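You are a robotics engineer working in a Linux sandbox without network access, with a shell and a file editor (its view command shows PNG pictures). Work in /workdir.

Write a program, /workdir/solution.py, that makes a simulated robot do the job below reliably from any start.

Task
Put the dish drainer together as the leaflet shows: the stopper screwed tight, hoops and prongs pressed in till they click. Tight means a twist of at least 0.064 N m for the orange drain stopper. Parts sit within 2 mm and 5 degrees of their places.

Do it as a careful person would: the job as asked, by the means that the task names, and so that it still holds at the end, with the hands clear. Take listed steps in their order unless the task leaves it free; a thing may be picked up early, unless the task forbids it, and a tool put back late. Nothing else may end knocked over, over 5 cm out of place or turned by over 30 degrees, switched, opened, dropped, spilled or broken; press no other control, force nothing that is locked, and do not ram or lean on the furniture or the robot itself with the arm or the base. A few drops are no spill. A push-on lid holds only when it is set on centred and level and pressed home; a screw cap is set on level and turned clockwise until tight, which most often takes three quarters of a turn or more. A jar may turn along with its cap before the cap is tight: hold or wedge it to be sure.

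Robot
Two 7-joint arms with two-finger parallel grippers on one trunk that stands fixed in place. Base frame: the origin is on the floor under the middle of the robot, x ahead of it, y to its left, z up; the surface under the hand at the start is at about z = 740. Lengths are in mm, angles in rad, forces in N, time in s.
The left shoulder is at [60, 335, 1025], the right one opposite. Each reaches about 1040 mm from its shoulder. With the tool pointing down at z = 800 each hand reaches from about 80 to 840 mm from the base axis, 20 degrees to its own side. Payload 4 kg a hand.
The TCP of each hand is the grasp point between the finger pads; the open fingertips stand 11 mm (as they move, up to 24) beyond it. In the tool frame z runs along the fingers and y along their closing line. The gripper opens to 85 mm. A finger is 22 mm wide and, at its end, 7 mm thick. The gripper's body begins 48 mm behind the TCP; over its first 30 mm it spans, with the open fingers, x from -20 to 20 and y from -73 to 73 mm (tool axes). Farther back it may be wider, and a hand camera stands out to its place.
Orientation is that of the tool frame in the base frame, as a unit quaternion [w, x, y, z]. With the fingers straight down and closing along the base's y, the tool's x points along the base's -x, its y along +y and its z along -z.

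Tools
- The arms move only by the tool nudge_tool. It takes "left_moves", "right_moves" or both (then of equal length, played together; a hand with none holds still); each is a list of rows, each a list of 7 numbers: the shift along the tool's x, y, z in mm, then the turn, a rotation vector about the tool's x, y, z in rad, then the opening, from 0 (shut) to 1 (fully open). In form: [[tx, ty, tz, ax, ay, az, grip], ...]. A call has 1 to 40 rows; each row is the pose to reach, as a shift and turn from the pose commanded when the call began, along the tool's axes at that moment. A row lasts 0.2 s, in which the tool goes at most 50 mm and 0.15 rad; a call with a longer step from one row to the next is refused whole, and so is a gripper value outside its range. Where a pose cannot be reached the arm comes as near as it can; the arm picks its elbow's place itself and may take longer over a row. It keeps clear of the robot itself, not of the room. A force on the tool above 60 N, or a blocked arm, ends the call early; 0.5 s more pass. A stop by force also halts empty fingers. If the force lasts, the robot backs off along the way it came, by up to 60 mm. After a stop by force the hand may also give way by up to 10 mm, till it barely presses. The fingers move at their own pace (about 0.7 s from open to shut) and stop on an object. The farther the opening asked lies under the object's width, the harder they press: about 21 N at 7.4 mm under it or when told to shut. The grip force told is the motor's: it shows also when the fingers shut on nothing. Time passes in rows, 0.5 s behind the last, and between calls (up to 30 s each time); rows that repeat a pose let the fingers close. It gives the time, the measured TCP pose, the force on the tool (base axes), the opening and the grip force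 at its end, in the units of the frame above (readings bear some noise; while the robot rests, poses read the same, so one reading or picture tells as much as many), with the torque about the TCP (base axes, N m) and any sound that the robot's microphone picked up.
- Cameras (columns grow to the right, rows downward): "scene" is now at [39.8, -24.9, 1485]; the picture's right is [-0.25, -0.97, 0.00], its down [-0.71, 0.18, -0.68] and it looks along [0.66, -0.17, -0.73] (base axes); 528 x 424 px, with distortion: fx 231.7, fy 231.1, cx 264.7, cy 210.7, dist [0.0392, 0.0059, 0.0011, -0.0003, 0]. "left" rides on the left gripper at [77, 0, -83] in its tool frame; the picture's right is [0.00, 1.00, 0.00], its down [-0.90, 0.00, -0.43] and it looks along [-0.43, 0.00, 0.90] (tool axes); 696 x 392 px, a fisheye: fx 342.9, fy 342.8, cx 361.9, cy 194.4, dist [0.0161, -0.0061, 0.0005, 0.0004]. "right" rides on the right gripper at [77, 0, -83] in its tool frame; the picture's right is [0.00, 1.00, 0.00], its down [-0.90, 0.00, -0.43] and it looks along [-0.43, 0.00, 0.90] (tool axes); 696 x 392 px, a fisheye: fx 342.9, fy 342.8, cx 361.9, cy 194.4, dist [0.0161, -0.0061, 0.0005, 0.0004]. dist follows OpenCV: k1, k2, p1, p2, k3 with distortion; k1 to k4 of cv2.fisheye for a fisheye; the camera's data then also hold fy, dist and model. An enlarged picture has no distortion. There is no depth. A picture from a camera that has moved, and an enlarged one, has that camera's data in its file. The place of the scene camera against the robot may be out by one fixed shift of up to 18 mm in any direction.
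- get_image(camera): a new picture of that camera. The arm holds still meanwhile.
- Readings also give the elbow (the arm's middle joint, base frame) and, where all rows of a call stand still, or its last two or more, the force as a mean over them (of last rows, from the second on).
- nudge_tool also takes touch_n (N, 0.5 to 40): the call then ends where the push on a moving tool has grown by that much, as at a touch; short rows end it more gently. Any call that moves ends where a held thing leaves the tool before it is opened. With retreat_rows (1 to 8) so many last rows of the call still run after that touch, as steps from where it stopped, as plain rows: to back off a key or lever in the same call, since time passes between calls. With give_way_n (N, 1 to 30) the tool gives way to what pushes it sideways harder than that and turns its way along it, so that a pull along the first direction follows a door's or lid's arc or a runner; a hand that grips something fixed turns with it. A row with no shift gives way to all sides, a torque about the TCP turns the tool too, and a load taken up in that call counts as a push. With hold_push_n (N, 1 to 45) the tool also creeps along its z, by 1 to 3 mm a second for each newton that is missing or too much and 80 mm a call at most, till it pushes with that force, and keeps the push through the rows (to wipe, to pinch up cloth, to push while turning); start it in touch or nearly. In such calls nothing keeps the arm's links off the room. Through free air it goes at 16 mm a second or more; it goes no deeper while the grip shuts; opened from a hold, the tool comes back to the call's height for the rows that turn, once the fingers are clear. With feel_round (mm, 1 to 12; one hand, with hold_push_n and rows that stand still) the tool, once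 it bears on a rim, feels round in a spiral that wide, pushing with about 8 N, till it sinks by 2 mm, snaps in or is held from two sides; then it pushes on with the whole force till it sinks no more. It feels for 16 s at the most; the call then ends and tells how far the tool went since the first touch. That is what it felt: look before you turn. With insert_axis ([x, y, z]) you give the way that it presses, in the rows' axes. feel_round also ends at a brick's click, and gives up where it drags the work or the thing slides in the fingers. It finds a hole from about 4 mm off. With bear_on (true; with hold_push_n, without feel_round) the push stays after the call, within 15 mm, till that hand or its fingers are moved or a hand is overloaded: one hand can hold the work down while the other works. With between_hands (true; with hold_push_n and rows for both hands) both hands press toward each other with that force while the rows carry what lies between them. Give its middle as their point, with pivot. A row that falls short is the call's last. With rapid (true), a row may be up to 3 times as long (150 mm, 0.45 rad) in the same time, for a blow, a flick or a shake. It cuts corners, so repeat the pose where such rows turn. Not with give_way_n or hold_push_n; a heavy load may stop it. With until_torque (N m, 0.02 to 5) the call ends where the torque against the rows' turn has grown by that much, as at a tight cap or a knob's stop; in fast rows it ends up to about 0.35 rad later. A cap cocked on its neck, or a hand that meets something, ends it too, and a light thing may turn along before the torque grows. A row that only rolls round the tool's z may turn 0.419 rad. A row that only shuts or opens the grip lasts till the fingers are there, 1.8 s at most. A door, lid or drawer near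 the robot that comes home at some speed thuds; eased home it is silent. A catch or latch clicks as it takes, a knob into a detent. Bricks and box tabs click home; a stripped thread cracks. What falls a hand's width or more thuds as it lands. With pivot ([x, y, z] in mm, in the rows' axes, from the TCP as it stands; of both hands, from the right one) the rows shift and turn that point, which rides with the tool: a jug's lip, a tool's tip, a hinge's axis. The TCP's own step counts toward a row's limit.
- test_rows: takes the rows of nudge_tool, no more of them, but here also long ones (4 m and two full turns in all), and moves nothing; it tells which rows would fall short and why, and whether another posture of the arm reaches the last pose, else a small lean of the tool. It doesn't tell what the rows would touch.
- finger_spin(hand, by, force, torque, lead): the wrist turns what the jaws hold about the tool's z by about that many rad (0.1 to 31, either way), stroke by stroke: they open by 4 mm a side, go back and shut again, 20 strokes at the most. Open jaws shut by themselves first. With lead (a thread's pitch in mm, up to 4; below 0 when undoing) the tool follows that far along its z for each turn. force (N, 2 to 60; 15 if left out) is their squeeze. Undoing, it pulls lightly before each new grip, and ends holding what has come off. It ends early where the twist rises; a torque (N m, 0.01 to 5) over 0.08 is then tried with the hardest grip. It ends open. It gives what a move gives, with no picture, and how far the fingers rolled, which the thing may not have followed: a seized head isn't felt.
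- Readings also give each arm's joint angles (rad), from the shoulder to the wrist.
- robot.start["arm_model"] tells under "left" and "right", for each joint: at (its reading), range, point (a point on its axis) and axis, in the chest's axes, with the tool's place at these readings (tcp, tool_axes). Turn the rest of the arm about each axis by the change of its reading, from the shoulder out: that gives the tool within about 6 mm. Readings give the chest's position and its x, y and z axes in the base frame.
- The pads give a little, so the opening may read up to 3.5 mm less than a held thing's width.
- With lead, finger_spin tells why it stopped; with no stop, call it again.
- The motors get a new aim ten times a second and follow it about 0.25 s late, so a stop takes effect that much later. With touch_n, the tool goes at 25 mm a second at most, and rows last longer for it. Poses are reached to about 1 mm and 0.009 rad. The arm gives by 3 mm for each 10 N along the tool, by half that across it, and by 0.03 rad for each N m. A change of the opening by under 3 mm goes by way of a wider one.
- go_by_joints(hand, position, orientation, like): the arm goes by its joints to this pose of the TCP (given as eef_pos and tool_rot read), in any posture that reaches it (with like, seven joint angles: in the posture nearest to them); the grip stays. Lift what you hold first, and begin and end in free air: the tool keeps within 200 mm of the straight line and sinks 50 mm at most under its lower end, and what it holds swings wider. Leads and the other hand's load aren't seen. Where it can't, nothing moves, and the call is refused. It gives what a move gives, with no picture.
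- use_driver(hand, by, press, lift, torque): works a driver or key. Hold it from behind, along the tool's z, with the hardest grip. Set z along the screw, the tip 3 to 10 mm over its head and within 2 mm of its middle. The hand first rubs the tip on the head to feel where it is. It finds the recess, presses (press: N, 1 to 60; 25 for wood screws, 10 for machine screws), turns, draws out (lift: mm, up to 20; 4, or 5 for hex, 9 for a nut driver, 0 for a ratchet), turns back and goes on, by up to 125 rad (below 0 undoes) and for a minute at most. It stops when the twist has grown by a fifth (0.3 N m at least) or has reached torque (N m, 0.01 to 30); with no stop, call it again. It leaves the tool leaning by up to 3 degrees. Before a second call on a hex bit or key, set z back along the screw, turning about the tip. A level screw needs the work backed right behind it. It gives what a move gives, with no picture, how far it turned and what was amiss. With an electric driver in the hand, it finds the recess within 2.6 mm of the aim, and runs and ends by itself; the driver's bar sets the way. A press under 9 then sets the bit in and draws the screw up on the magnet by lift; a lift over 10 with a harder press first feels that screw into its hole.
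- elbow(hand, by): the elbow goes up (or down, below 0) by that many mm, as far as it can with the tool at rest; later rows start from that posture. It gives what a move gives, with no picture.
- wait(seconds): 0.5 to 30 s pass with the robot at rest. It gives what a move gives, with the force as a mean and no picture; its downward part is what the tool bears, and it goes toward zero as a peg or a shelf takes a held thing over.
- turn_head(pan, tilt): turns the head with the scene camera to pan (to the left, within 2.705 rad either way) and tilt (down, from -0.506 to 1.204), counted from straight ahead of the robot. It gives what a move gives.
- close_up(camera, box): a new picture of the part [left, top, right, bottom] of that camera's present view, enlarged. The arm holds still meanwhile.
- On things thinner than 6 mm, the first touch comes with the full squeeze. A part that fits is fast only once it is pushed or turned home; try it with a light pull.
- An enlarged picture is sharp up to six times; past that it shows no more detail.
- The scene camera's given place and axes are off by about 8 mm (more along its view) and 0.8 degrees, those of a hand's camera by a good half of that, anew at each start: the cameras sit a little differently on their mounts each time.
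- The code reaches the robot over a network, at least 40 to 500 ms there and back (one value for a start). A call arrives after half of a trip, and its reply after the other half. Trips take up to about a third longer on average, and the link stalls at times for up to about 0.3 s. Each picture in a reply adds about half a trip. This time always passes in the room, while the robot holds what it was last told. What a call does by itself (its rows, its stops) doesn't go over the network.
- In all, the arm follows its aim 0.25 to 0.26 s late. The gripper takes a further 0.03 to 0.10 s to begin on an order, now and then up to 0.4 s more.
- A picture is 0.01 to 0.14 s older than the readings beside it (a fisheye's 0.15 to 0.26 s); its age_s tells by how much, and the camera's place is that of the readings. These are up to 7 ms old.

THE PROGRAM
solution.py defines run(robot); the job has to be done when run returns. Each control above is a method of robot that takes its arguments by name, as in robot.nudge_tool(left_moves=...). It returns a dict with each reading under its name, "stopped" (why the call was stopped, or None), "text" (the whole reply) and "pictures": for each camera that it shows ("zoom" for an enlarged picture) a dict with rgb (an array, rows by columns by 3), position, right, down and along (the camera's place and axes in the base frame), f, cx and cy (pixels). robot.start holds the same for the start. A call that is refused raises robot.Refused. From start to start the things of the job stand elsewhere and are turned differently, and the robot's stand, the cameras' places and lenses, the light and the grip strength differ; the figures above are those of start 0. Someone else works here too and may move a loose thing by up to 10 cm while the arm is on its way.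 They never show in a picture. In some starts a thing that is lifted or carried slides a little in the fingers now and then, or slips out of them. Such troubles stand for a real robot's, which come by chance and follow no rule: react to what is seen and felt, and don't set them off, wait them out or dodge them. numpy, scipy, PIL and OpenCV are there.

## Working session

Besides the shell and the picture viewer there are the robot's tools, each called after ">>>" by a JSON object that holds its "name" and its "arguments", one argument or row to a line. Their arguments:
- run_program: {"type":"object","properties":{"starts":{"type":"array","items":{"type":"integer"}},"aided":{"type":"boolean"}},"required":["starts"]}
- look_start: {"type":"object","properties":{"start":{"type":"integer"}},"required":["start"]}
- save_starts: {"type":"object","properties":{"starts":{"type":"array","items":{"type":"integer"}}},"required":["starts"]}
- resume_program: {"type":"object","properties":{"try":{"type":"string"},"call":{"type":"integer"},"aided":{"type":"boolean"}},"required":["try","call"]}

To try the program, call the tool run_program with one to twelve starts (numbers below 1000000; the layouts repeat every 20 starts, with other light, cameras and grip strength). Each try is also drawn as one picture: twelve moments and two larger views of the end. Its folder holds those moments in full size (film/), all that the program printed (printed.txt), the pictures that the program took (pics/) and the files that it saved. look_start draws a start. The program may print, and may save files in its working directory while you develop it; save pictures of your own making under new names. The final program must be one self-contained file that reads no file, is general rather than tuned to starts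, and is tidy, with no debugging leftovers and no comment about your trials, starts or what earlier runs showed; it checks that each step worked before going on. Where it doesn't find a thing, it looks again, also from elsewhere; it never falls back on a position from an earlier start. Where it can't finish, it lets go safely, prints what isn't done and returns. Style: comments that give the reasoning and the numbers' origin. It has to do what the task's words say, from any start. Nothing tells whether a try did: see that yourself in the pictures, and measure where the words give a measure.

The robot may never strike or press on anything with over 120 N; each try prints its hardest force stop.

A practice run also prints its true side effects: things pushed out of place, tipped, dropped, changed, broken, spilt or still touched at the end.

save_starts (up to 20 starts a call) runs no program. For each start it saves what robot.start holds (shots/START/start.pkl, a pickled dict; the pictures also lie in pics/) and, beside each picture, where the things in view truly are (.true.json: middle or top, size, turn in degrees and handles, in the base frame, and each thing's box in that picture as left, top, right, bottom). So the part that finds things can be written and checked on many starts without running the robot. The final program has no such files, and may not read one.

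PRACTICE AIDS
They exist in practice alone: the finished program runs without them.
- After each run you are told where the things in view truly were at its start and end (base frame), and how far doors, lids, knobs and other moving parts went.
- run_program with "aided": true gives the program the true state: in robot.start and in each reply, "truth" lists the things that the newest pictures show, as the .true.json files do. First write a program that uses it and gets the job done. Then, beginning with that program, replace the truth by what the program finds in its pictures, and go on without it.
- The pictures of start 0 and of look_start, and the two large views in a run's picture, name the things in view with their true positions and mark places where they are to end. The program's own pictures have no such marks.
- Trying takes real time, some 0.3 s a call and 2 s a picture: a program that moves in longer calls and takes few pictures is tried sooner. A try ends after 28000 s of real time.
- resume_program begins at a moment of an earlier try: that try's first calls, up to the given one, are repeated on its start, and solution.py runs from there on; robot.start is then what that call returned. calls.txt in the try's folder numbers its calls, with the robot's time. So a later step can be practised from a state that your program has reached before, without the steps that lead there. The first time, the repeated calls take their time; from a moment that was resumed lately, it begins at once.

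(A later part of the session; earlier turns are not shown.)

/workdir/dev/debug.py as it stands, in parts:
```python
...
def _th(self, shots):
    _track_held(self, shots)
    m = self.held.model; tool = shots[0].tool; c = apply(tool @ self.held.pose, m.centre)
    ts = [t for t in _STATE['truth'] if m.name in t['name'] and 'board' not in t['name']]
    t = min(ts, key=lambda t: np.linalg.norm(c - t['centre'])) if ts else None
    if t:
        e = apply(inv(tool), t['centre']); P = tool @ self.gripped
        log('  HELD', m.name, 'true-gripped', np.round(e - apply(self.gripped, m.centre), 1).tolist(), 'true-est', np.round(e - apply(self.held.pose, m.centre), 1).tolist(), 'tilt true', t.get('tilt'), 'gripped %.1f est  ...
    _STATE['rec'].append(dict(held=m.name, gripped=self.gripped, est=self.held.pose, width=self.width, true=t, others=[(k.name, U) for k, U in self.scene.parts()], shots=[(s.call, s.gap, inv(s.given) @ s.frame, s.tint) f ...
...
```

>>> {"name": "run_program", "arguments": {
  "starts": [40,41,42,43,44,45,48,52,58,59],
  "aided": true
}}

```text
start 40: the program ran to its end; ended at 1740 s after 1032 calls; force stops 0; side effects: none; picture: runs/015_start40/film.png
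truly, at the start (base frame, mm): teal drainer base middle [699.0, -230.0, 751.0], turned 67.0 degrees; white cutlery holder middle [752.0, -513.0, 781.0], turned 131.0 degrees; orange cutlery divider middle [562.0, -495.0, 793.0], turned -88.0 degrees; white plate hoop middle [612.0, 214.0, 791.0], turned -85.0 degrees; white plate hoop middle [615.0, 172.0, 791.0], turned -85.0 degrees; white plate hoop middle [619.0, 130.0, 791.0], turned -85.0 degrees; white plate hoop middle [622.0, 88.0, 791.0], turned -85.0 degrees; white plate hoop middle [625.0, 46.0, 791.0], turned -85.0 degrees; white plate hoop middle [629.0, 4.0, 791.0], turned -85.0 degrees; orange glass prong middle [518.0, 191.0, 797.0], turned 95.0 degrees; orange glass prong middle [523.0, 131.0, 797.0], turned 95.0 degrees; orange glass prong middle [528.0, 72.0, 797.0], turned 95.0 degrees; orange glass prong middle [533.0, 12.0, 797.0], turned 95.0 degrees; orange drain stopper middle [489.0, -401.0, 754.0], turned 13.0 degrees; hoop board middle [585.0, 106.0, 750.0], turned -85.0 degrees; dish cloth middle [566.0, 444.0, 740.0], its own corners [[438.0, 574.0, 741.0], [434.0, 325.0, 741.0], [687.0, 318.0, 741.0], [691.0, 568.0, 741.0]], 100% lying open
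truly, at the end (base frame, mm): teal drainer base middle [715.0, -224.0, 751.0], turned 66.0 degrees; white cutlery holder middle [791.0, -140.0, 781.0], turned 66.0 degrees; orange cutlery divider middle [791.0, -140.0, 792.0], turned 66.0 degrees; white plate hoop middle [749.0, -234.0, 787.0], turned -114.0 degrees; white plate hoop middle [739.0, -257.0, 787.0], turned -114.0 degrees; white plate hoop middle [728.0, -281.0, 787.0], turned -114.0 degrees; white plate hoop middle [717.0, -305.0, 787.0], turned -114.0 degrees; white plate hoop middle [706.0, -328.0, 787.0], turned -114.0 degrees; white plate hoop middle [696.0, -352.0, 787.0], turned -114.0 degrees; orange glass prong middle [702.0, -96.0, 793.0], turned 81.0 degrees; orange glass prong middle [671.0, -163.0, 793.0], turned 95.0 degrees; orange glass prong middle [641.0, -231.0, 793.0], turned 96.0 degrees; orange glass prong middle [610.0, -298.0, 793.0], turned 95.0 degrees; orange drain stopper middle [774.0, -203.0, 760.0], turned -43.0 degrees; dish drainer leaflet middle [983.0, -205.0, 873.0], turned -90.0 degrees; hoop board middle [586.0, 107.0, 750.0], turned -85.0 degrees
[439 770s] Looking again: the base is not where it was.
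[582 1004s] Looking again: the base is not where it was.
[694 1187s] Looking again: the base is not where it was.
[812 1371s] Looking again: the base is not where it was.
[1032 1740s] The dish drainer is put together.

start 41: the program ran to its end; ended at 2266 s after 1423 calls; force stops 0; side effects: none; picture: runs/015_start41/film.png
truly, at the start (base frame, mm): teal drainer base middle [587.0, -243.0, 751.0], turned 83.0 degrees; white cutlery holder middle [368.0, -366.0, 776.0], turned -65.0 degrees; orange cutlery divider middle [429.0, -488.0, 793.0], turned -91.0 degrees; white plate hoop middle [544.0, 236.0, 791.0], turned -86.0 degrees; white plate hoop middle [547.0, 194.0, 791.0], turned -86.0 degrees; white plate hoop middle [550.0, 152.0, 791.0], turned -86.0 degrees; white plate hoop middle [553.0, 111.0, 791.0], turned -86.0 degrees; white plate hoop middle [556.0, 69.0, 791.0], turned -86.0 degrees; white plate hoop middle [559.0, 27.0, 791.0], turned -86.0 degrees; orange glass prong middle [451.0, 215.0, 797.0], turned 94.0 degrees; orange glass prong middle [455.0, 155.0, 797.0], turned 94.0 degrees; orange glass prong middle [459.0, 95.0, 797.0], turned 94.0 degrees; orange glass prong middle [463.0, 35.0, 797.0], turned 94.0 degrees; orange drain stopper middle [618.0, -460.0, 754.0], turned 31.0 degrees; hoop board middle [517.0, 129.0, 750.0], turned -86.0 degrees; dish cloth middle [466.0, 444.0, 740.0], its own corners [[339.0, 574.0, 741.0], [334.0, 325.0, 741.0], [587.0, 318.0, 741.0], [591.0, 567.0, 741.0]], 100% lying open
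truly, at the end (base frame, mm): teal drainer base middle [584.0, -242.0, 751.0], turned 82.0 degrees; white cutlery holder middle [368.0, -366.0, 776.0], turned -65.0 degrees; orange cutlery divider middle [429.0, -488.0, 793.0], turned -91.0 degrees; white plate hoop middle [615.0, -268.0, 787.0], turned -97.0 degrees; white plate hoop middle [612.0, -294.0, 787.0], turned -97.0 degrees; white plate hoop middle [392.0, -191.0, 745.0], turned 120.0 degrees; white plate hoop middle [609.0, -319.0, 787.0], turned -98.0 degrees; white plate hoop middle [605.0, -345.0, 787.0], turned -97.0 degrees; white plate hoop middle [602.0, -371.0, 787.0], turned 82.0 degrees; orange glass prong middle [534.0, -124.0, 793.0], turned 106.0 degrees; orange glass prong middle [524.0, -197.0, 793.0], turned 98.0 degrees; orange glass prong middle [514.0, -271.0, 793.0], turned 109.0 degrees; orange glass prong middle [505.0, -344.0, 793.0], turned 98.0 degrees; orange drain stopper middle [634.0, -206.0, 760.0], turned 40.0 degrees; hoop board middle [517.0, 129.0, 750.0], turned -86.0 degrees; fittings board middle [488.0, -524.0, 754.0], turned -91.0 degrees
[380 598s] Looking again: the hoop has left the fingers.
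[474 750s] Looking again: the hoop has left the fingers.
[564 894s] Looking again: the fingers did not close on the hoop.
[720 1121s] Looking again: no hoop is seen where it can be gripped.
[799 1249s] Looking again: the fingers did not close on the hoop.
[883 1397s] Looking again: the fingers did not close on the hoop.
[997 1575s] Looking again: the fingers did not close on the hoop.
[1114 1738s] Looking again: no hoop is seen where it can be gripped.
[1300 2070s] Looking again: the fingers did not close on the hoop.
[1423 2266s] Not done: hoop, holder, divider.

start 42: the program ran to its end; ended at 1618 s after 945 calls; force stops 0; side effects: none; picture: runs/015_start42/film.png
truly, at the start (base frame, mm): teal drainer base middle [514.0, -224.0, 751.0], turned 145.0 degrees; white cutlery holder middle [478.0, -560.0, 785.0], turned 80.0 degrees; orange cutlery divider middle [431.0, -472.0, 793.0], turned -96.0 degrees; white plate hoop middle [550.0, 214.0, 791.0], turned -86.0 degrees; white plate hoop middle [553.0, 172.0, 791.0], turned -86.0 degrees; white plate hoop middle [556.0, 131.0, 791.0], turned -86.0 degrees; white plate hoop middle [559.0, 89.0, 791.0], turned -86.0 degrees; white plate hoop middle [562.0, 47.0, 791.0], turned -86.0 degrees; white plate hoop middle [565.0, 5.0, 791.0], turned -86.0 degrees; orange glass prong middle [456.0, 193.0, 797.0], turned 94.0 degrees; orange glass prong middle [460.0, 133.0, 797.0], turned 94.0 degrees; orange glass prong middle [465.0, 73.0, 797.0], turned 94.0 degrees; orange glass prong middle [469.0, 13.0, 797.0], turned 94.0 degrees; orange drain stopper middle [635.0, -513.0, 754.0], turned 32.0 degrees; hoop board middle [522.0, 107.0, 750.0], turned -86.0 degrees; dish cloth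 middle [466.0, 444.0, 740.0], its own corners [[338.0, 574.0, 741.0], [334.0, 325.0, 741.0], [587.0, 318.0, 741.0], [591.0, 568.0, 741.0]], 100% lying open
truly, at the end (base frame, mm): teal drainer base middle [504.0, -232.0, 751.0], turned 148.0 degrees; white cutlery holder middle [478.0, -560.0, 785.0], turned 80.0 degrees; orange cutlery divider middle [431.0, -472.0, 793.0], turned -96.0 degrees; white plate hoop middle [550.0, 214.0, 791.0], turned -86.0 degrees; white plate hoop middle [553.0, 172.0, 791.0], turned -86.0 degrees; white plate hoop middle [556.0, 131.0, 791.0], turned -86.0 degrees; white plate hoop middle [559.0, 89.0, 791.0], turned -86.0 degrees; white plate hoop middle [562.0, 47.0, 791.0], turned -86.0 degrees; white plate hoop middle [565.0, 5.0, 791.0], turned -86.0 degrees; orange glass prong middle [456.0, 193.0, 797.0], turned 94.0 degrees; orange glass prong middle [460.0, 133.0, 797.0], turned 94.0 degrees; orange glass prong middle [465.0, 73.0, 797.0], turned 94.0 degrees; orange glass prong middle [469.0, 13.0, 797.0], turned 94.0 degrees; orange drain stopper middle [492.0, -171.0, 760.0], turned 49.0 degrees; fittings board middle [487.0, -513.0, 754.0], turned -96.0 degrees; dish cloth middle [466.0, 444.0, 740.0], its own corners [[338.0, 574.0, 741.0], [334.0, 325.0, 741.0], [587.0, 318.0, 741.0], [591.0, 568.0, 741.0]], 100% lying open
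[199 365s] Looking again: the stopper is not in its place.
[252 449s] Looking again: no stopper is seen where it can be gripped.
[307 547s] Looking again: no stopper is seen where it can be gripped.
[400 688s] Looking again: no stopper is seen where it can be gripped.
[493 844s] Looking again: no stopper is seen where it can be gripped.
[580 988s] Looking again: no stopper is seen where it can be gripped.
[671 1141s] Looking again: no stopper is seen where it can be gripped.
[758 1282s] Looking again: no stopper is seen where it can be gripped.
[849 1433s] Looking again: no stopper is seen where it can be gripped.
[944 1590s] Looking again: no stopper is seen where it can be gripped.
[945 1618s] Not done: stopper, prong, prong, prong, prong, hoop, hoop, hoop, hoop, hoop, hoop, holder, divider.

start 43: the program ran to its end; ended at 1668 s after 1059 calls; force stops 0; side effects: none; picture: runs/015_start43/film.png
truly, at the start (base frame, mm): teal drainer base middle [391.0, -167.0, 751.0], turned 86.0 degrees; white cutlery holder middle [517.0, -391.0, 785.0], turned 72.0 degrees; orange cutlery divider middle [379.0, -424.0, 793.0], turned -88.0 degrees; white plate hoop middle [447.0, 266.0, 791.0], turned -76.0 degrees; white plate hoop middle [456.0, 226.0, 791.0], turned -76.0 degrees; white plate hoop middle [466.0, 185.0, 791.0], turned -76.0 degrees; white plate hoop middle [476.0, 144.0, 791.0], turned -76.0 degrees; white plate hoop middle [486.0, 103.0, 791.0], turned -76.0 degrees; white plate hoop middle [496.0, 62.0, 791.0], turned -76.0 degrees; orange glass prong middle [358.0, 230.0, 797.0], turned 104.0 degrees; orange glass prong middle [372.0, 171.0, 797.0], turned 104.0 degrees; orange glass prong middle [386.0, 113.0,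 797.0], turned 104.0 degrees; orange glass prong middle [400.0, 55.0, 797.0], turned 104.0 degrees; orange drain stopper middle [411.0, -423.0, 763.0], turned 82.0 degrees; dish drainer leaflet middle [811.0, -114.0, 873.0], turned -103.0 degrees; dish cloth middle [416.0, 494.0, 740.0], its own corners [[288.0, 624.0, 741.0], [284.0, 375.0, 741.0], [537.0, 368.0, 741.0], [541.0, 618.0, 741.0]], 100% lying open
truly, at the end (base frame, mm): teal drainer base middle [399.0, -176.0, 751.0], turned 84.0 degrees; white cutlery holder middle [517.0, -391.0, 785.0], turned 72.0 degrees; white plate hoop middle [447.0, 266.0, 791.0], turned -76.0 degrees; white plate hoop middle [456.0, 226.0, 791.0], turned -76.0 degrees; white plate hoop middle [466.0, 185.0, 791.0], turned -76.0 degrees; white plate hoop middle [476.0, 144.0, 791.0], turned -76.0 degrees; white plate hoop middle [486.0, 103.0, 791.0], turned -76.0 degrees; white plate hoop middle [496.0, 62.0, 791.0], turned -76.0 degrees; orange glass prong middle [358.0, 230.0, 797.0], turned 104.0 degrees; orange glass prong middle [372.0, 171.0, 797.0], turned 104.0 degrees; orange glass prong middle [386.0, 113.0, 797.0], turned 104.0 degrees; orange glass prong middle [400.0, 55.0, 797.0], turned 104.0 degrees; orange drain stopper middle [448.0, -138.0, 760.0], turned 62.0 degrees; hoop board middle [437.0, 156.0, 750.0], turned -76.0 degrees; dish cloth middle [416.0, 494.0, 740.0], its own corners [[288.0, 624.0, 741.0], [284.0, 375.0, 741.0], [537.0, 368.0, 741.0], [541.0, 618.0, 741.0]], 100% lying open
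[204 350s] Looking again: the stopper is not in its place.
[261 431s] Looking again: no stopper is seen where it can be gripped.
[327 554s] Looking again: no stopper is seen where it can be gripped.
[431 714s] Looking again: no stopper is seen where it can be gripped.
[547 888s] Looking again: no stopper is seen where it can be gripped.
[649 1046s] Looking again: no stopper is seen where it can be gripped.
[759 1212s] Looking again: no stopper is seen where it can be gripped.
[859 1366s] Looking again: no stopper is seen where it can be gripped.
[973 1538s] Looking again: no stopper is seen where it can be gripped.
[1058 1647s] Looking again: no stopper is seen where it can be gripped.
[1059 1668s] Not done: stopper, prong, prong, prong, prong, hoop, hoop, hoop, hoop, hoop, hoop, holder, divider.

start 44: the program did not end by itself; ended at 96 s after 62 calls; force stops 0; side effects: none; picture: runs/015_start44/film.png
truly, at the start (base frame, mm): teal drainer base middle [671.0, -226.0, 751.0], turned 89.0 degrees; white cutlery holder middle [731.0, -507.0, 785.0], turned 15.0 degrees; orange cutlery divider middle [670.0, -484.0, 793.0], turned -85.0 degrees; white plate hoop middle [731.0, 214.0, 791.0], turned -81.0 degrees; white plate hoop middle [737.0, 172.0, 791.0], turned -81.0 degrees; white plate hoop middle [744.0, 131.0, 791.0], turned -81.0 degrees; white plate hoop middle [750.0, 89.0, 791.0], turned -81.0 degrees; white plate hoop middle [757.0, 48.0, 791.0], turned -81.0 degrees; white plate hoop middle [763.0, 6.0, 791.0], turned -81.0 degrees; orange glass prong middle [639.0, 184.0, 797.0], turned 99.0 degrees; orange glass prong middle [649.0, 125.0, 797.0], turned 99.0 degrees; orange glass prong middle [658.0, 65.0,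 797.0], turned 99.0 degrees; orange glass prong middle [667.0, 6.0, 797.0], turned 99.0 degrees; orange drain stopper middle [596.0, -476.0, 754.0], turned -75.0 degrees; hoop board middle [712.0, 104.0, 750.0], turned -81.0 degrees; dish cloth middle [666.0, 444.0, 740.0], its own corners [[539.0, 574.0, 741.0], [534.0, 325.0, 741.0], [787.0, 318.0, 741.0], [791.0, 567.0, 741.0]], 100% lying open
truly, at the end (base frame, mm): teal drainer base middle [671.0, -226.0, 751.0], turned 89.0 degrees; white cutlery holder middle [731.0, -507.0, 785.0], turned 15.0 degrees; orange cutlery divider middle [670.0, -484.0, 793.0], turned -85.0 degrees; white plate hoop middle [731.0, 214.0, 791.0], turned -81.0 degrees; white plate hoop middle [737.0, 172.0, 791.0], turned -81.0 degrees; white plate hoop middle [744.0, 131.0, 791.0], turned -81.0 degrees; white plate hoop middle [750.0, 89.0, 791.0], turned -81.0 degrees; white plate hoop middle [757.0, 48.0, 791.0], turned -81.0 degrees; white plate hoop middle [763.0, 6.0, 791.0], turned -81.0 degrees; orange glass prong middle [639.0, 184.0, 797.0], turned 99.0 degrees; orange glass prong middle [649.0, 125.0, 797.0], turned 99.0 degrees; orange glass prong middle [658.0, 65.0, 797.0], turned 99.0 degrees; orange glass prong middle [667.0, 6.0, 797.0], turned 99.0 degrees; orange drain stopper middle [596.0, -476.0, 754.0], turned -75.0 degrees; hoop board middle [712.0, 104.0, 750.0], turned -81.0 degrees

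start 45: the program ran to its end; ended at 1488 s after 989 calls; force stops 0; side effects: none; picture: runs/015_start45/film.png
truly, at the start (base frame, mm): teal drainer base middle [409.0, -186.0, 751.0], turned 179.0 degrees; white cutlery holder middle [408.0, -478.0, 785.0], turned -128.0 degrees; orange cutlery divider middle [333.0, -387.0, 793.0], turned -98.0 degrees; white plate hoop middle [427.0, 263.0, 791.0], turned -83.0 degrees; white plate hoop middle [431.0, 221.0, 791.0], turned -83.0 degrees; white plate hoop middle [436.0, 180.0, 791.0], turned -83.0 degrees; white plate hoop middle [441.0, 138.0, 791.0], turned -83.0 degrees; white plate hoop middle [446.0, 96.0, 791.0], turned -83.0 degrees; white plate hoop middle [451.0, 54.0, 791.0], turned -83.0 degrees; orange glass prong middle [334.0, 237.0, 797.0], turned 97.0 degrees; orange glass prong middle [341.0, 178.0, 797.0], turned 97.0 degrees; orange glass prong middle [348.0, 118.0, 797.0], turned 97.0 degrees; orange glass prong middle [354.0, 59.0, 797.0], turned 97.0 degrees; orange drain stopper middle [386.0, -327.0, 753.0], turned -15.0 degrees; hoop board middle [404.0, 155.0, 750.0], turned -83.0 degrees; dish cloth middle [366.0, 494.0, 740.0], its own corners [[239.0, 624.0, 741.0], [234.0, 375.0, 741.0], [487.0, 368.0, 741.0], [491.0, 617.0, 741.0]], 100% lying open
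truly, at the end (base frame, mm): teal drainer base middle [400.0, -197.0, 751.0], turned -179.0 degrees; white cutlery holder middle [408.0, -478.0, 785.0], turned -128.0 degrees; orange cutlery divider middle [333.0, -387.0, 793.0], turned -98.0 degrees; white plate hoop middle [427.0, 263.0, 791.0], turned -83.0 degrees; white plate hoop middle [431.0, 221.0, 791.0], turned -83.0 degrees; white plate hoop middle [436.0, 180.0, 791.0], turned -83.0 degrees; white plate hoop middle [441.0, 138.0, 791.0], turned -83.0 degrees; white plate hoop middle [446.0, 96.0, 791.0], turned -83.0 degrees; white plate hoop middle [451.0, 54.0, 791.0], turned -83.0 degrees; orange glass prong middle [334.0, 237.0, 797.0], turned 97.0 degrees; orange glass prong middle [341.0, 178.0, 797.0], turned 97.0 degrees; orange glass prong middle [348.0, 118.0, 797.0], turned 97.0 degrees; orange glass prong middle [354.0, 59.0, 797.0], turned 97.0 degrees; orange drain stopper middle [357.0, -152.0, 760.0], turned 174.0 degrees; dish cloth middle [366.0, 494.0, 740.0], its own corners [[239.0, 624.0, 741.0], [234.0, 375.0, 741.0], [487.0, 368.0, 741.0], [491.0, 617.0, 741.0]], 100% lying open; fittings board middle [388.0, -430.0, 754.0], turned -98.0 degrees
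[117 219s] Looking again: the stopper is not where it was.
[311 536s] Looking again: the stopper is not in its place.
[406 651s] Looking again: no stopper is seen where it can be gripped.
[501 783s] Looking again: no stopper is seen where it can be gripped.
[596 916s] Looking again: no stopper is seen where it can be gripped.
[691 1048s] Looking again: no stopper is seen where it can be gripped.
[790 1184s] Looking again: no stopper is seen where it can be gripped.
[889 1324s] Looking again: no stopper is seen where it can be gripped.
[988 1462s] Looking again: no stopper is seen where it can be gripped.
[989 1488s] Not done: stopper, prong, prong, prong, prong, hoop, hoop, hoop, hoop, hoop, hoop, holder, divider.

start 48: the program ran to its end; ended at 2614 s after 1650 calls; force stops 0; side effects: none; picture: runs/015_start48/film.png
truly, at the start (base frame, mm): teal drainer base middle [475.0, -277.0, 751.0], turned -19.0 degrees; white cutlery holder middle [519.0, -607.0, 782.0], turned 81.0 degrees; orange cutlery divider middle [330.0, -538.0, 793.0], turned -83.0 degrees; white plate hoop middle [441.0, 187.0, 791.0], turned -94.0 degrees; white plate hoop middle [438.0, 145.0, 791.0], turned -94.0 degrees; white plate hoop middle [436.0, 104.0, 791.0], turned -94.0 degrees; white plate hoop middle [433.0, 62.0, 791.0], turned -94.0 degrees; white plate hoop middle [430.0, 20.0, 791.0], turned -94.0 degrees; white plate hoop middle [428.0, -22.0, 791.0], turned -94.0 degrees; orange glass prong middle [345.0, 178.0, 797.0], turned 86.0 degrees; orange glass prong middle [341.0, 119.0, 797.0], turned 86.0 degrees; orange glass prong middle [338.0, 59.0, 797.0], turned 86.0 degrees; orange glass prong middle [334.0, -1.0, 797.0], turned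 86.0 degrees; orange drain stopper middle [251.0, -444.0, 754.0], turned 14.0 degrees; hoop board middle [399.0, 85.0, 750.0], turned -94.0 degrees; orange t-shirt middle [661.0, 379.0, 775.0], its own corners (two of the hem, then the upper outer ends) [[633.0, 345.0, 746.0], [644.0, 403.0, 745.0], [629.0, 465.0, 745.0], [698.0, 331.0, 745.0]], the middle of its top edge [677.0, 436.0, 766.0], 20% lying open
truly, at the end (base frame, mm): teal drainer base middle [464.0, -270.0, 751.0], turned -20.0 degrees; white cutlery holder middle [554.0, -339.0, 781.0], turned 160.0 degrees; orange cutlery divider middle [330.0, -538.0, 793.0], turned -83.0 degrees; white plate hoop middle [457.0, -305.0, 787.0], turned -20.0 degrees; white plate hoop middle [433.0, -296.0, 787.0], turned -20.0 degrees; white plate hoop middle [408.0, -287.0, 787.0], turned -20.0 degrees; white plate hoop middle [384.0, -278.0, 787.0], turned -20.0 degrees; white plate hoop middle [359.0, -270.0, 787.0], turned 160.0 degrees; white plate hoop middle [335.0, -261.0, 787.0], turned 161.0 degrees; orange glass prong middle [591.0, -246.0, 793.0], turned 85.0 degrees; orange glass prong middle [521.0, -221.0, 793.0], turned 85.0 degrees; orange glass prong middle [451.0, -196.0, 793.0], turned 85.0 degrees; orange glass prong middle [382.0, -171.0, 793.0], turned 84.0 degrees; orange drain stopper middle [490.0, -327.0, 760.0], turned 34.0 degrees; dish drainer leaflet middle [781.0, -279.0, 873.0], turned -88.0 degrees; fittings board middle [393.0, -566.0, 754.0], turned -83.0 degrees
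[489 887s] Looking again: the base is not where it was.
[588 1038s] Looking again: the base is not where it was.
[682 1188s] Looking again: the base is not where it was.
[820 1390s] Looking again: the base is not where it was.
[955 1589s] Looking again: the base is not where it was.
[1091 1791s] Looking again: the base is not where it was.
[1229 1992s] Looking again: the base is not where it was.
[1370 2196s] Looking again: the base is not where it was.
[1510 2401s] Looking again: the base is not where it was.
[1649 2612s] Looking again: the base is not where it was.
[1650 2614s] Not done: holder, divider.

start 52: the program ran to its end; ended at 1904 s after 1160 calls; force stops 0; side effects: none; picture: runs/015_start52/film.png
truly, at the start (base frame, mm): teal drainer base middle [465.0, -210.0, 751.0], turned -81.0 degrees; white cutlery holder middle [382.0, -500.0, 785.0], turned 3.0 degrees; orange cutlery divider middle [327.0, -517.0, 793.0], turned -74.0 degrees; white plate hoop middle [444.0, 211.0, 791.0], turned -100.0 degrees; white plate hoop middle [437.0, 169.0, 791.0], turned -100.0 degrees; white plate hoop middle [429.0, 128.0, 791.0], turned -100.0 degrees; white plate hoop middle [422.0, 87.0, 791.0], turned -100.0 degrees; white plate hoop middle [414.0, 45.0, 791.0], turned -100.0 degrees; white plate hoop middle [407.0, 4.0, 791.0], turned -100.0 degrees; orange glass prong middle [348.0, 213.0, 797.0], turned 80.0 degrees; orange glass prong middle [337.0, 154.0, 797.0], turned 80.0 degrees; orange glass prong middle [327.0, 94.0, 797.0], turned 80.0 degrees; orange glass prong middle [316.0, 35.0, 797.0], turned 80.0 degrees; orange drain stopper middle [501.0, -508.0, 752.0], turned -107.0 degrees; hoop board middle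 [391.0, 113.0, 750.0], turned -100.0 degrees; dish drainer leaflet middle [764.0, -83.0, 873.0], turned -80.0 degrees
truly, at the end (base frame, mm): teal drainer base middle [453.0, -210.0, 751.0], turned -81.0 degrees; white cutlery holder middle [436.0, -323.0, 781.0], turned 99.0 degrees; orange cutlery divider middle [327.0, -517.0, 793.0], turned -74.0 degrees; white plate hoop middle [420.0, -220.0, 787.0], turned -82.0 degrees; white plate hoop middle [416.0, -195.0, 787.0], turned -81.0 degrees; white plate hoop middle [412.0, -169.0, 787.0], turned -81.0 degrees; white plate hoop middle [408.0, -143.0, 787.0], turned -81.0 degrees; white plate hoop middle [404.0, -118.0, 787.0], turned -81.0 degrees; white plate hoop middle [400.0, -92.0, 787.0], turned 99.0 degrees; orange glass prong middle [534.0, -310.0, 793.0], turned 85.0 degrees; orange glass prong middle [523.0, -237.0, 793.0], turned 84.0 degrees; orange glass prong middle [512.0, -164.0, 793.0], turned 84.0 degrees; orange glass prong middle [501.0, -91.0, 793.0], turned 85.0 degrees; orange drain stopper middle [415.0, -259.0, 760.0], turned -54.0 degrees; orange t-shirt middle [661.0, 429.0, 775.0], its own corners (two of the hem, then the upper outer ends) [[633.0, 395.0, 746.0], [644.0, 453.0, 745.0], [629.0, 515.0, 745.0], [698.0, 381.0, 745.0]], the middle of its top edge [677.0, 485.0, 766.0], 20% lying open; blue washing tub middle [650.0, 430.0, 775.0], turned -90.0 degrees
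[451 781s] Looking again: the base is not where it was.
[523 896s] Looking again: the base is not to be seen.
[592 1003s] Looking again: the base is not to be seen.
[661 1110s] Looking again: the base is not to be seen.
[735 1230s] Looking again: the base is not to be seen.
[873 1438s] Looking again: the base is not where it was.
[946 1553s] Looking again: the base is not to be seen.
[1018 1674s] Looking again: the base is not to be seen.
[1090 1792s] Looking again: the base is not to be seen.
[1159 1902s] Looking again: the base is not to be seen.
[1160 1904s] Not done: holder, divider.

start 58: the program ran to its end; ended at 1185 s after 730 calls; force stops 0; side effects: none; picture: runs/015_start58/film.png
truly, at the start (base frame, mm): teal drainer base middle [517.0, -219.0, 751.0], turned 2.0 degrees; white cutlery holder middle [458.0, -667.0, 776.0], turned -76.0 degrees; orange cutlery divider middle [381.0, -498.0, 793.0], turned -80.0 degrees; white plate hoop middle [496.0, 178.0, 791.0], turned -87.0 degrees; white plate hoop middle [498.0, 136.0, 791.0], turned -87.0 degrees; white plate hoop middle [501.0, 94.0, 791.0], turned -87.0 degrees; white plate hoop middle [503.0, 53.0, 791.0], turned -87.0 degrees; white plate hoop middle [505.0, 11.0, 791.0], turned -87.0 degrees; white plate hoop middle [507.0, -31.0, 791.0], turned -87.0 degrees; orange glass prong middle [402.0, 158.0, 797.0], turned 93.0 degrees; orange glass prong middle [405.0, 98.0, 797.0], turned 93.0 degrees; orange glass prong middle [408.0, 38.0, 797.0], turned 93.0 degrees; orange glass prong middle [412.0, -21.0, 797.0], turned 93.0 degrees; orange drain stopper middle [286.0, -495.0, 754.0], turned -170.0 degrees; hoop board middle [467.0, 72.0, 750.0], turned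 -87.0 degrees; fittings board middle [446.0, -523.0, 754.0], turned -80.0 degrees
truly, at the end (base frame, mm): teal drainer base middle [515.0, -214.0, 751.0], turned 2.0 degrees; white cutlery holder middle [625.0, -246.0, 781.0], turned 2.0 degrees; orange cutlery divider middle [625.0, -246.0, 792.0], turned 2.0 degrees; white plate hoop middle [522.0, -249.0, 787.0], turned 1.0 degrees; white plate hoop middle [496.0, -250.0, 787.0], turned 1.0 degrees; white plate hoop middle [470.0, -251.0, 787.0], turned 2.0 degrees; white plate hoop middle [444.0, -251.0, 787.0], turned 1.0 degrees; white plate hoop middle [418.0, -252.0, 787.0], turned 1.0 degrees; white plate hoop middle [392.0, -253.0, 787.0], turned 2.0 degrees; orange glass prong middle [624.0, -146.0, 793.0], turned 92.0 degrees; orange glass prong middle [550.0, -148.0, 793.0], turned 92.0 degrees; orange glass prong middle [477.0, -150.0, 793.0], turned 93.0 degrees; orange glass prong middle [403.0, -153.0, 793.0], turned 92.0 degrees; orange drain stopper middle [560.0, -258.0, 760.0], turned 115.0 degrees; dish drainer leaflet middle [808.0, -340.0, 873.0], turned -93.0 degrees; hoop board middle [466.0, 71.0, 750.0], turned -87.0 degrees
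[83 141s] Looking again: no stopper is seen where it can be gripped.
[208 384s] Looking again: the base is not where it was.
[730 1185s] The dish drainer is put together.

start 59: the program ran to its end; ended at 916 s after 486 calls; force stops 0; side effects: none; picture: runs/015_start59/film.png
truly, at the start (base frame, mm): teal drainer base middle [589.0, -200.0, 751.0], turned 178.0 degrees; white cutlery holder middle [484.0, -451.0, 782.0], turned 80.0 degrees; orange cutlery divider middle [423.0, -526.0, 793.0], turned -80.0 degrees; white plate hoop middle [544.0, 170.0, 791.0], turned -86.0 degrees; white plate hoop middle [547.0, 128.0, 791.0], turned -86.0 degrees; white plate hoop middle [550.0, 86.0, 791.0], turned -86.0 degrees; white plate hoop middle [553.0, 44.0, 791.0], turned -86.0 degrees; white plate hoop middle [556.0, 3.0, 791.0], turned -86.0 degrees; white plate hoop middle [559.0, -39.0, 791.0], turned -86.0 degrees; orange glass prong middle [450.0, 148.0, 797.0], turned 94.0 degrees; orange glass prong middle [454.0, 89.0, 797.0], turned 94.0 degrees; orange glass prong middle [459.0, 29.0, 797.0], turned 94.0 degrees; orange glass prong middle [463.0, -31.0, 797.0], turned 94.0 degrees; orange drain stopper middle [642.0, -503.0, 754.0], turned -50.0 degrees; hoop board middle [516.0, 63.0, 750.0], turned -86.0 degrees; dish cloth middle [466.0, 394.0, 740.0], its own corners [[339.0, 524.0, 741.0], [334.0, 275.0, 741.0], [587.0, 268.0, 741.0], [591.0, 517.0, 741.0]], 100% lying open
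truly, at the end (base frame, mm): teal drainer base middle [589.0, -191.0, 751.0], turned 178.0 degrees; white cutlery holder middle [483.0, -151.0, 781.0], turned -2.0 degrees; orange cutlery divider middle [483.0, -151.0, 792.0], turned -2.0 degrees; white plate hoop middle [586.0, -156.0, 787.0], turned -2.0 degrees; white plate hoop middle [612.0, -157.0, 787.0], turned -2.0 degrees; white plate hoop middle [638.0, -158.0, 787.0], turned -2.0 degrees; white plate hoop middle [664.0, -159.0, 787.0], turned -2.0 degrees; white plate hoop middle [689.0, -160.0, 787.0], turned -2.0 degrees; white plate hoop middle [715.0, -161.0, 787.0], turned -2.0 degrees; orange glass prong middle [476.0, -251.0, 793.0], turned 87.0 degrees; orange glass prong middle [550.0, -254.0, 793.0], turned 88.0 degrees; orange glass prong middle [624.0, -257.0, 793.0], turned 87.0 degrees; orange glass prong middle [697.0, -260.0, 793.0], turned 88.0 degrees; orange drain stopper middle [548.0, -144.0, 760.0], turned -42.0 degrees; hoop board middle [516.0, 63.0, 750.0], turned -86.0 degrees; dish cloth middle [466.0, 394.0, 740.0], its own corners [[339.0, 524.0, 741.0], [334.0, 275.0, 741.0], [587.0, 268.0, 741.0], [591.0, 517.0, 741.0]], 100% lying open
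[486 916s] The dish drainer is put together.
```

```bash
cd /workdir/runs; tail -n 5 015_start44/log.txt | cut -c1-220; cat 015_start44/printed.txt | tail -5; tail -n 3 015_start44/calls.txt | cut -c1-200; for r in 015_*; do echo $r; grep -h "twist\|slow\|in place stopper" $r/log.txt | cut -c22-120 | tr '\n' ';' | cut -c1-300; echo; done
```

```text
[  62   95.9]       [748.9, 89.3, 789.8] tilt 0.0 yaw 9.3 
[  62   95.9] find divider 1 of 1 pics [12, 15, 18, 21, 24, 27, 30, 33, 36, 39, 42, 45, 48, 53, 56, 59, 62] 5.6s
[  62   95.9]       [669.3, -484.4, 785.5] tilt 0.8 yaw -85.8 
[  62   95.9] find stopper 1 of 1 pics [12, 15, 18, 21, 24, 27, 30, 33, 36, 39, 42, 45, 48, 53, 56, 59, 62] 5.1s
[  62   95.9]       [595.4, -475.5, 753.0] tilt 0.0 yaw 2.0 
60 94.9 s nudge_tool
61 95.9 s nudge_tool
62 96.1 s get_image
015_start40
  twist -0.025;  slow 0.01 True -0.063;  slow 0.01 True -0.057;  in place stopper snaps 0 share 0.5 [-0.2 -0.   0.4] 0.4;

015_start41
  twist -0.062;  slow 0.02 True -0.085;  slow 0.01 True -0.042;  in place stopper snaps 0 share 0.44 [0.  0.1 0.4] 0.5;

015_start42
  twist -0.032;  slow 0.01 True -0.008;  slow 0.01 True -0.062;  in place stopper snaps 0 share 0.34 [ 0.1 -0.2 -0.7] 0.2;

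015_start43
  twist -0.022;  slow 0.01 True -0.083;  slow 0.01 True -0.042;  in place stopper snaps 0 share 0.37 [-0.1 -0.3 -0.5] 0.2;

015_start44

015_start45
  twist -0.068;  slow 0.01 True -0.032;  slow 0.01 True -0.03;  in place stopper snaps 0 share 0.35 [ 0.2  0.1 -0.3] 0.3;

015_start48
  twist -0.023;  slow 0.01 True -0.043;  slow 0.01 True -0.045;  in place stopper snaps 0 share 0.43 [ 0.1 -0.1  0.1] 0.2;

015_start52
  twist -0.047;  slow 0.01 True -0.022;  slow 0.01 True -0.033;  in place stopper snaps 0 share 0.49 [ 0.1 -0.  -0.2] 0.3;

015_start58
  twist -0.032;  slow 0.01 True -0.062;  slow 0.01 True -0.09;  in place stopper snaps 0 share 0.44 [-0.1 -0.2 -0.1] 0.2;

015_start59
  twist -0.038;  slow 0.01 True -0.003;  slow 0.01 True -0.072;  in place stopper snaps 0 share 0.41 [-0.1  0.  -0.3] 0.3;
```

```bash
cd /workdir/runs; for r in 015_start41 015_start40 015_start48; do echo $r; grep -h "HELD\|== deliver\|Looking" $r/log.txt | cut -c1-6,15-140 | awk '/HELD/{if(n++<1)print; next}{n=0; if($0~/Looking/)print}' | sed -e 's/true-gripped/t-g/; s/true-est/t-e/; s/  HELD//'; done
```

```text
015_start41
[  90  stopper t-g [1.6, 0.7, 1.1] t-e [1.8, 0.7, 0.8] tilt true 0 gripped 0.5 est 0.5
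[ 206  prong t-g [1.6, 0.6, 0.8] t-e [1.0, 0.5, 0.6] tilt true 1 gripped 0.3 est 0.3
[ 231  prong t-g [1.0, 0.0, 3.1] t-e [0.3, -0.1, 2.3] tilt true 0 gripped 0.2 est 0.2
[ 256  prong t-g [2.3, 0.2, 1.3] t-e [1.8, 0.4, 1.1] tilt true 2 gripped 0.5 est 1.2
[ 280  prong t-g [1.0, 0.2, 2.0] t-e [0.8, 0.3, 1.8] tilt true 1 gripped 0.3 est 0.8
[ 305  hoop t-g [-0.0, 0.5, 1.1] t-e [1.3, -0.1, 1.0] tilt true 1 gripped 0.2 est 1.1
[ 332  hoop t-g [-0.8, -1.1, 1.4] t-e [-0.4, -1.0, 1.1] tilt true 0 gripped 0.0 est 0.1
[ 357  hoop t-g [-0.1, -0.5, 1.0] t-e [0.3, -0.8, 0.6] tilt true 0 gripped 0.0 est 0.6
[ 380 PRINT Looking again: the hoop has left the fingers.
[ 474 PRINT Looking again: the hoop has left the fingers.
[ 564 PRINT Looking again: the fingers did not close on the hoop.
[ 689  hoop t-g [0.3, 0.8, -1.6] t-e [1.0, -0.1, -0.3] tilt true 2 gripped 0.1 est 1.7
[ 709  hoop t-g [-0.7, -1.1, 1.5] t-e [0.1, -0.7, 0.7] tilt true 0 gripped 0.2 est 0.8
[ 720 PRINT Looking again: no hoop is seen where it can be gripped.
[ 799 PRINT Looking again: the fingers did not close on the hoop.
[ 883 PRINT Looking again: the fingers did not close on the hoop.
[ 997 PRINT Looking again: the fingers did not close on the hoop.
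[1114 PRINT Looking again: no hoop is seen where it can be gripped.
[1231  hoop t-g [2.1, 0.5, 1.4] t-e [2.2, 0.5, 1.9] tilt true 90 gripped 90.2 est 90.2
[1256  hoop t-g [1.3, -0.9, 3.2] t-e [1.0, -0.8, 1.4] tilt true 90 gripped 90.2 est 90.3
[1279  hoop t-g [2.1, 0.2, 1.5] t-e [1.9, 0.2, 1.8] tilt true 91 gripped 90.3 est 90.6
[1300 PRINT Looking again: the fingers did not close on the hoop.
[1418  hoop t-g [1.8, 1.0, 1.3] t-e [1.8, 1.0, 1.6] tilt true 91 gripped 90.0 est 90.1
015_start40
[  83  stopper t-g [0.5, -0.1, -1.1] t-e [0.9, -0.1, -1.0] tilt true 0 gripped 0.6 est 0.5
[ 200  prong t-g [0.5, -0.5, -0.2] t-e [0.3, -0.4, -0.7] tilt true 1 gripped 0.4 est 0.7
[ 220  prong t-g [0.9, -0.4, -0.2] t-e [0.5, -0.5, -0.5] tilt true 0 gripped 0.1 est 0.2
[ 242  prong t-g [0.5, -0.2, -0.1] t-e [0.1, -0.1, -0.1] tilt true 0 gripped 0.4 est 0.7
[ 263  prong t-g [0.2, -1.0, 0.1] t-e [0.1, -1.1, -0.1] tilt true 0 gripped 0.2 est 0.4
[ 284  hoop t-g [-1.6, 1.1, 0.5] t-e [-1.5, 0.8, 0.0] tilt true 1 gripped 0.1 est 0.6
[ 308  hoop t-g [-0.9, 0.3, 0.2] t-e [-0.3, 0.4, 0.2] tilt true 0 gripped 0.1 est 0.4
[ 329  hoop t-g [-0.6, 0.9, 0.5] t-e [-1.4, 0.8, -0.5] tilt true 1 gripped 0.2 est 0.9
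[ 349  hoop t-g [-0.9, 0.8, -0.1] t-e [-0.2, 0.9, -1.0] tilt true 0 gripped 0.2 est 0.7
[ 371  hoop t-g [-1.9, 0.9, -0.7] t-e [-1.4, 0.2, -1.0] tilt true 1 gripped 0.2 est 1.0
[ 391  hoop t-g [-0.8, -0.1, -1.2] t-e [-0.2, 0.6, -1.6] tilt true 0 gripped 0.2 est 0.6
[ 421  holder t-g [-0.5, 0.2, 0.8] t-e [-0.4, 0.0, 0.2] tilt true 1 gripped 0.5 est 0.7
[ 439 PRINT Looking again: the base is not where it was.
[ 582 PRINT Looking again: the base is not where it was.
[ 694 PRINT Looking again: the base is not where it was.
[ 812 PRINT Looking again: the base is not where it was.
[1005  divider t-g [-0.3, 0.5, -0.5] t-e [-0.1, 0.6, -0.5] tilt true 0 gripped 0.2 est 0.1
015_start48
[  91  stopper t-g [0.5, -0.2, 1.0] t-e [0.5, -0.1, 1.1] tilt true 2 gripped 0.3 est 0.3
[ 214  prong t-g [0.3, 1.0, 0.7] t-e [0.3, 0.9, 0.5] tilt true 0 gripped 0.1 est 0.2
[ 236  prong t-g [1.4, 0.3, 0.6] t-e [1.0, 0.4, 0.5] tilt true 0 gripped 0.2 est 0.0
[ 260  prong t-g [0.5, 0.2, 0.8] t-e [0.5, 0.5, 0.8] tilt true 1 gripped 0.2 est 0.6
[ 282  prong t-g [1.4, 0.2, 0.4] t-e [1.0, 0.7, 0.3] tilt true 1 gripped 0.1 est 0.7
[ 304  hoop t-g [-0.6, 1.3, 1.0] t-e [-0.8, 1.0, 0.7] tilt true 1 gripped 0.6 est 1.3
[ 328  hoop t-g [-0.9, -1.4, -5.1] t-e [-0.1, -1.4, -4.7] tilt true 0 gripped 0.2 est 0.1
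[ 352  hoop t-g [-0.8, -0.4, 0.5] t-e [0.1, -0.4, -0.0] tilt true 0 gripped 0.3 est 0.7
[ 379  hoop t-g [0.4, -1.0, 1.1] t-e [0.5, -1.2, 0.1] tilt true 1 gripped 0.3 est 0.7
[ 404  hoop t-g [0.4, -0.3, -4.3] t-e [1.9, -0.6, -3.9] tilt true 1 gripped 0.4 est 1.3
[ 433  hoop t-g [-0.5, -0.6, 1.3] t-e [-1.0, -0.8, 1.1] tilt true 0 gripped 0.3 est 0.5
[ 465  holder t-g [0.2, 0.3, 0.5] t-e [0.7, 0.4, 0.7] tilt true 1 gripped 0.4 est 0.2
[ 489 PRINT Looking again: the base is not where it was.
[ 588 PRINT Looking again: the base is not where it was.
[ 682 PRINT Looking again: the base is not where it was.
[ 820 PRINT Looking again: the base is not where it was.
[ 955 PRINT Looking again: the base is not where it was.
[1091 PRINT Looking again: the base is not where it was.
[1229 PRINT Looking again: the base is not where it was.
[1370 PRINT Looking again: the base is not where it was.
[1510 PRINT Looking again: the base is not where it was.
[1649 PRINT Looking again: the base is not where it was.
```

```bash
cd /workdir/dev; free -m; cat /sys/fs/cgroup/memory.max /sys/fs/cgroup/memory.events /sys/fs/cgroup/memory.peak 2>/dev/null; dmesg 2>/dev/null | tail -3; ls -la ../runs/015_start44; df -h /workdir | tail -1; du -sh ../runs; export OMP_NUM_THREADS=1; /usr/bin/time -v python3 t22.py stopper,holder 24 2>&1 | grep -i "maximum res\|hold"
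```

```text
               total        used        free      shared  buff/cache   available
Mem:            3984         281        3773          13         107        3702
Swap:              0           0           0
total 1496
drwxr-xr-x  4 agent agent    4096 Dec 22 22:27 .
drwxr-xr-x 55 agent agent    4096 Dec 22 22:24 ..
-rw-r--r--  1 agent agent    1258 Jan  1  1970 calls.txt
drwxr-xr-x  2 agent agent    4096 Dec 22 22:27 film
-rw-r--r--  1 agent agent 1405031 Jan  1  1970 film.png
-rw-r--r--  1 agent agent    7622 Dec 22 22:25 log.txt
drwxr-xr-x  2 agent agent    4096 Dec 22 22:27 pics
-rw-r--r--  1 agent agent       0 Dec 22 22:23 printed.txt
-rw-r--r--  1 agent agent   92944 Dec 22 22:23 solution.py
/dev/vda        252G  4.0G   78G   5% /
2.5G	../runs
```

```bash
cd /workdir/runs; grep -n "" 015_start59/log.txt | sed -n '/== fasten stopper/,/== in_place/p' | cut -c1-215 | sed -e 's/ q \[.*\]//' | tail -n 32
```

```text
137:[ 131  253.5]      nudge 2  [542.8, -151.5, 786.0] tilt 0.4 yaw 71.6 F [0.6, -0.2, 0.9] gap 42.8  
138:[ 131  253.5] == regrip stopper
139:[ 133  253.5]   fit base pics [132, 133] q 0.89 moved 4.8 [584.2, -195.9, 752.3] tilt 0.0 yaw 177.7  | err [0.2, 1.1, 1.3] true tilt 0 yaw 178.0
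140:[ 134  260.1]      nudge 24  [542.1, -150.6, 786.7] tilt 0.2 yaw -127.7 F [-0.4, -1.0, -0.1] gap 42.8  
141:[ 135  264.6]      nudge 19  [543.8, -148.8, 785.5] tilt 0.3 yaw -2.2 F [0.7, -0.4, 0.4] gap 42.8  
142:[ 136  265.9]      nudge 2 {'touch_n': 8} [542.5, -149.5, 785.4] tilt 0.5 yaw -2.3 F [-0.2, 0.6, 0.0] gap 42.8  
143:[ 137  267.6]      nudge 2  [542.7, -149.8, 785.6] tilt 0.4 yaw -2.3 F [0.3, -0.6, 0.1] gap 26.5  
144:[ 144  280.2]      nudge 21 {'hold_push_n': 6, 'until_torque': 0.07} [543.7, -149.9, 784.7] tilt 1.2 yaw -164.5 F [0.7, -1.0, 5.5] gap 26.5  
145:[ 144  280.2] PRINT    stroke 2.83 [ 543.1 -150.7  784.9] False 0.005
146:[ 145  284.1]      nudge 16 {'hold_push_n': 6, 'until_torque': 0.07} [541.8, -148.4, 783.8] tilt 1.5 yaw 71.4 F [1.3, -1.0, 5.1] gap 26.5  
147:[ 145  284.1] PRINT    stroke 2.17 [ 541.5 -147.5  784. ] False 0.005
148:[ 146  285.4]      nudge 2  [541.5, -148.2, 783.8] tilt 1.6 yaw 71.5 F [-0.1, -1.0, 2.6] gap 26.5  
149:[ 147  286.8]      nudge 2  [540.4, -148.0, 782.7] tilt 1.6 yaw 71.6 F [-0.3, 0.2, -0.3] gap 43.6  
150:[ 148  288.5]      nudge 2  [540.4, -147.9, 782.8] tilt 1.6 yaw 71.6 F [0.1, -0.8, 0.2] gap 42.6  
151:[ 148  288.5] == regrip stopper
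152:[ 150  288.5]   fit base pics [149, 150] q 0.88 moved 3.5 [582.4, -193.6, 752.2] tilt 0.0 yaw 177.6  | err [0.4, 1.4, 1.2] true tilt 0 yaw 177.0
153:[ 151  294.9]      nudge 24  [541.2, -147.3, 782.7] tilt 0.7 yaw -127.8 F [-0.4, -0.9, 0.0] gap 42.6  
154:[ 152  299.5]      nudge 19  [540.8, -146.2, 784.5] tilt 0.2 yaw -2.5 F [-0.4, 0.4, 0.1] gap 42.6  
155:[ 153  300.7]      nudge 2 {'touch_n': 8} [540.8, -146.3, 784.7] tilt 0.1 yaw -2.6 F [0.4, -0.6, 0.9] gap 42.6  
156:[ 154  302.2]      nudge 2  [540.8, -146.4, 784.8] tilt 0.1 yaw -2.6 F [-0.6, -0.5, -0.3] gap 26.0  
157:[ 161  314.6]      nudge 21 {'hold_push_n': 6, 'until_torque': 0.07} [541.6, -146.8, 783.5] tilt 0.8 yaw -164.9 F [1.2, 1.4, 6.1] gap 25.3  
158:[ 161  314.6] PRINT    stroke 2.83 [ 540.8 -147.5  783.5] False -0.002
159:[ 162  317.1]      nudge 16 {'hold_push_n': 6, 'until_torque': 0.07} [540.6, -147.2, 783.3] tilt 0.8 yaw 140.6 F [-0.6, -0.1, -0.4] gap 25.3 stopped in row 9: the torque g
160:[ 162  317.1] PRINT    stroke 0.95 [ 539.6 -146.9  783.3] True -0.002
161:[ 168  324.6] PRINT    twist -0.038
162:[ 169  325.9]      nudge 30 {'hold_push_n': 8, 'until_torque': 0.06} [540.8, -146.7, 783.3] tilt 0.8 yaw 139.8 F [0.1, 0.0, 0.0] gap 25.3 stopped in row 3: the torque grew
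163:[ 175  333.4] PRINT    slow 0.01 True -0.003
164:[ 176  334.6]      nudge 30 {'hold_push_n': 8, 'until_torque': 0.06} [540.8, -146.9, 783.3] tilt 0.8 yaw 139.3 F [-0.6, 0.8, 0.0] gap 25.3 stopped in row 3: the torque gre
165:[ 182  342.1] PRINT    slow 0.01 True -0.072
166:[ 183  343.4]      nudge 2  [540.8, -146.9, 783.3] tilt 0.8 yaw 139.3 F [0.6, 0.9, 0.2] gap 42.5  
167:[ 184  346.2]      nudge 10  [542.0, -146.1, 893.1] tilt 0.8 yaw 139.3 F [0.4, -0.4, -1.4] gap 42.5  
168:[ 184  346.2] == in_place stopper
```

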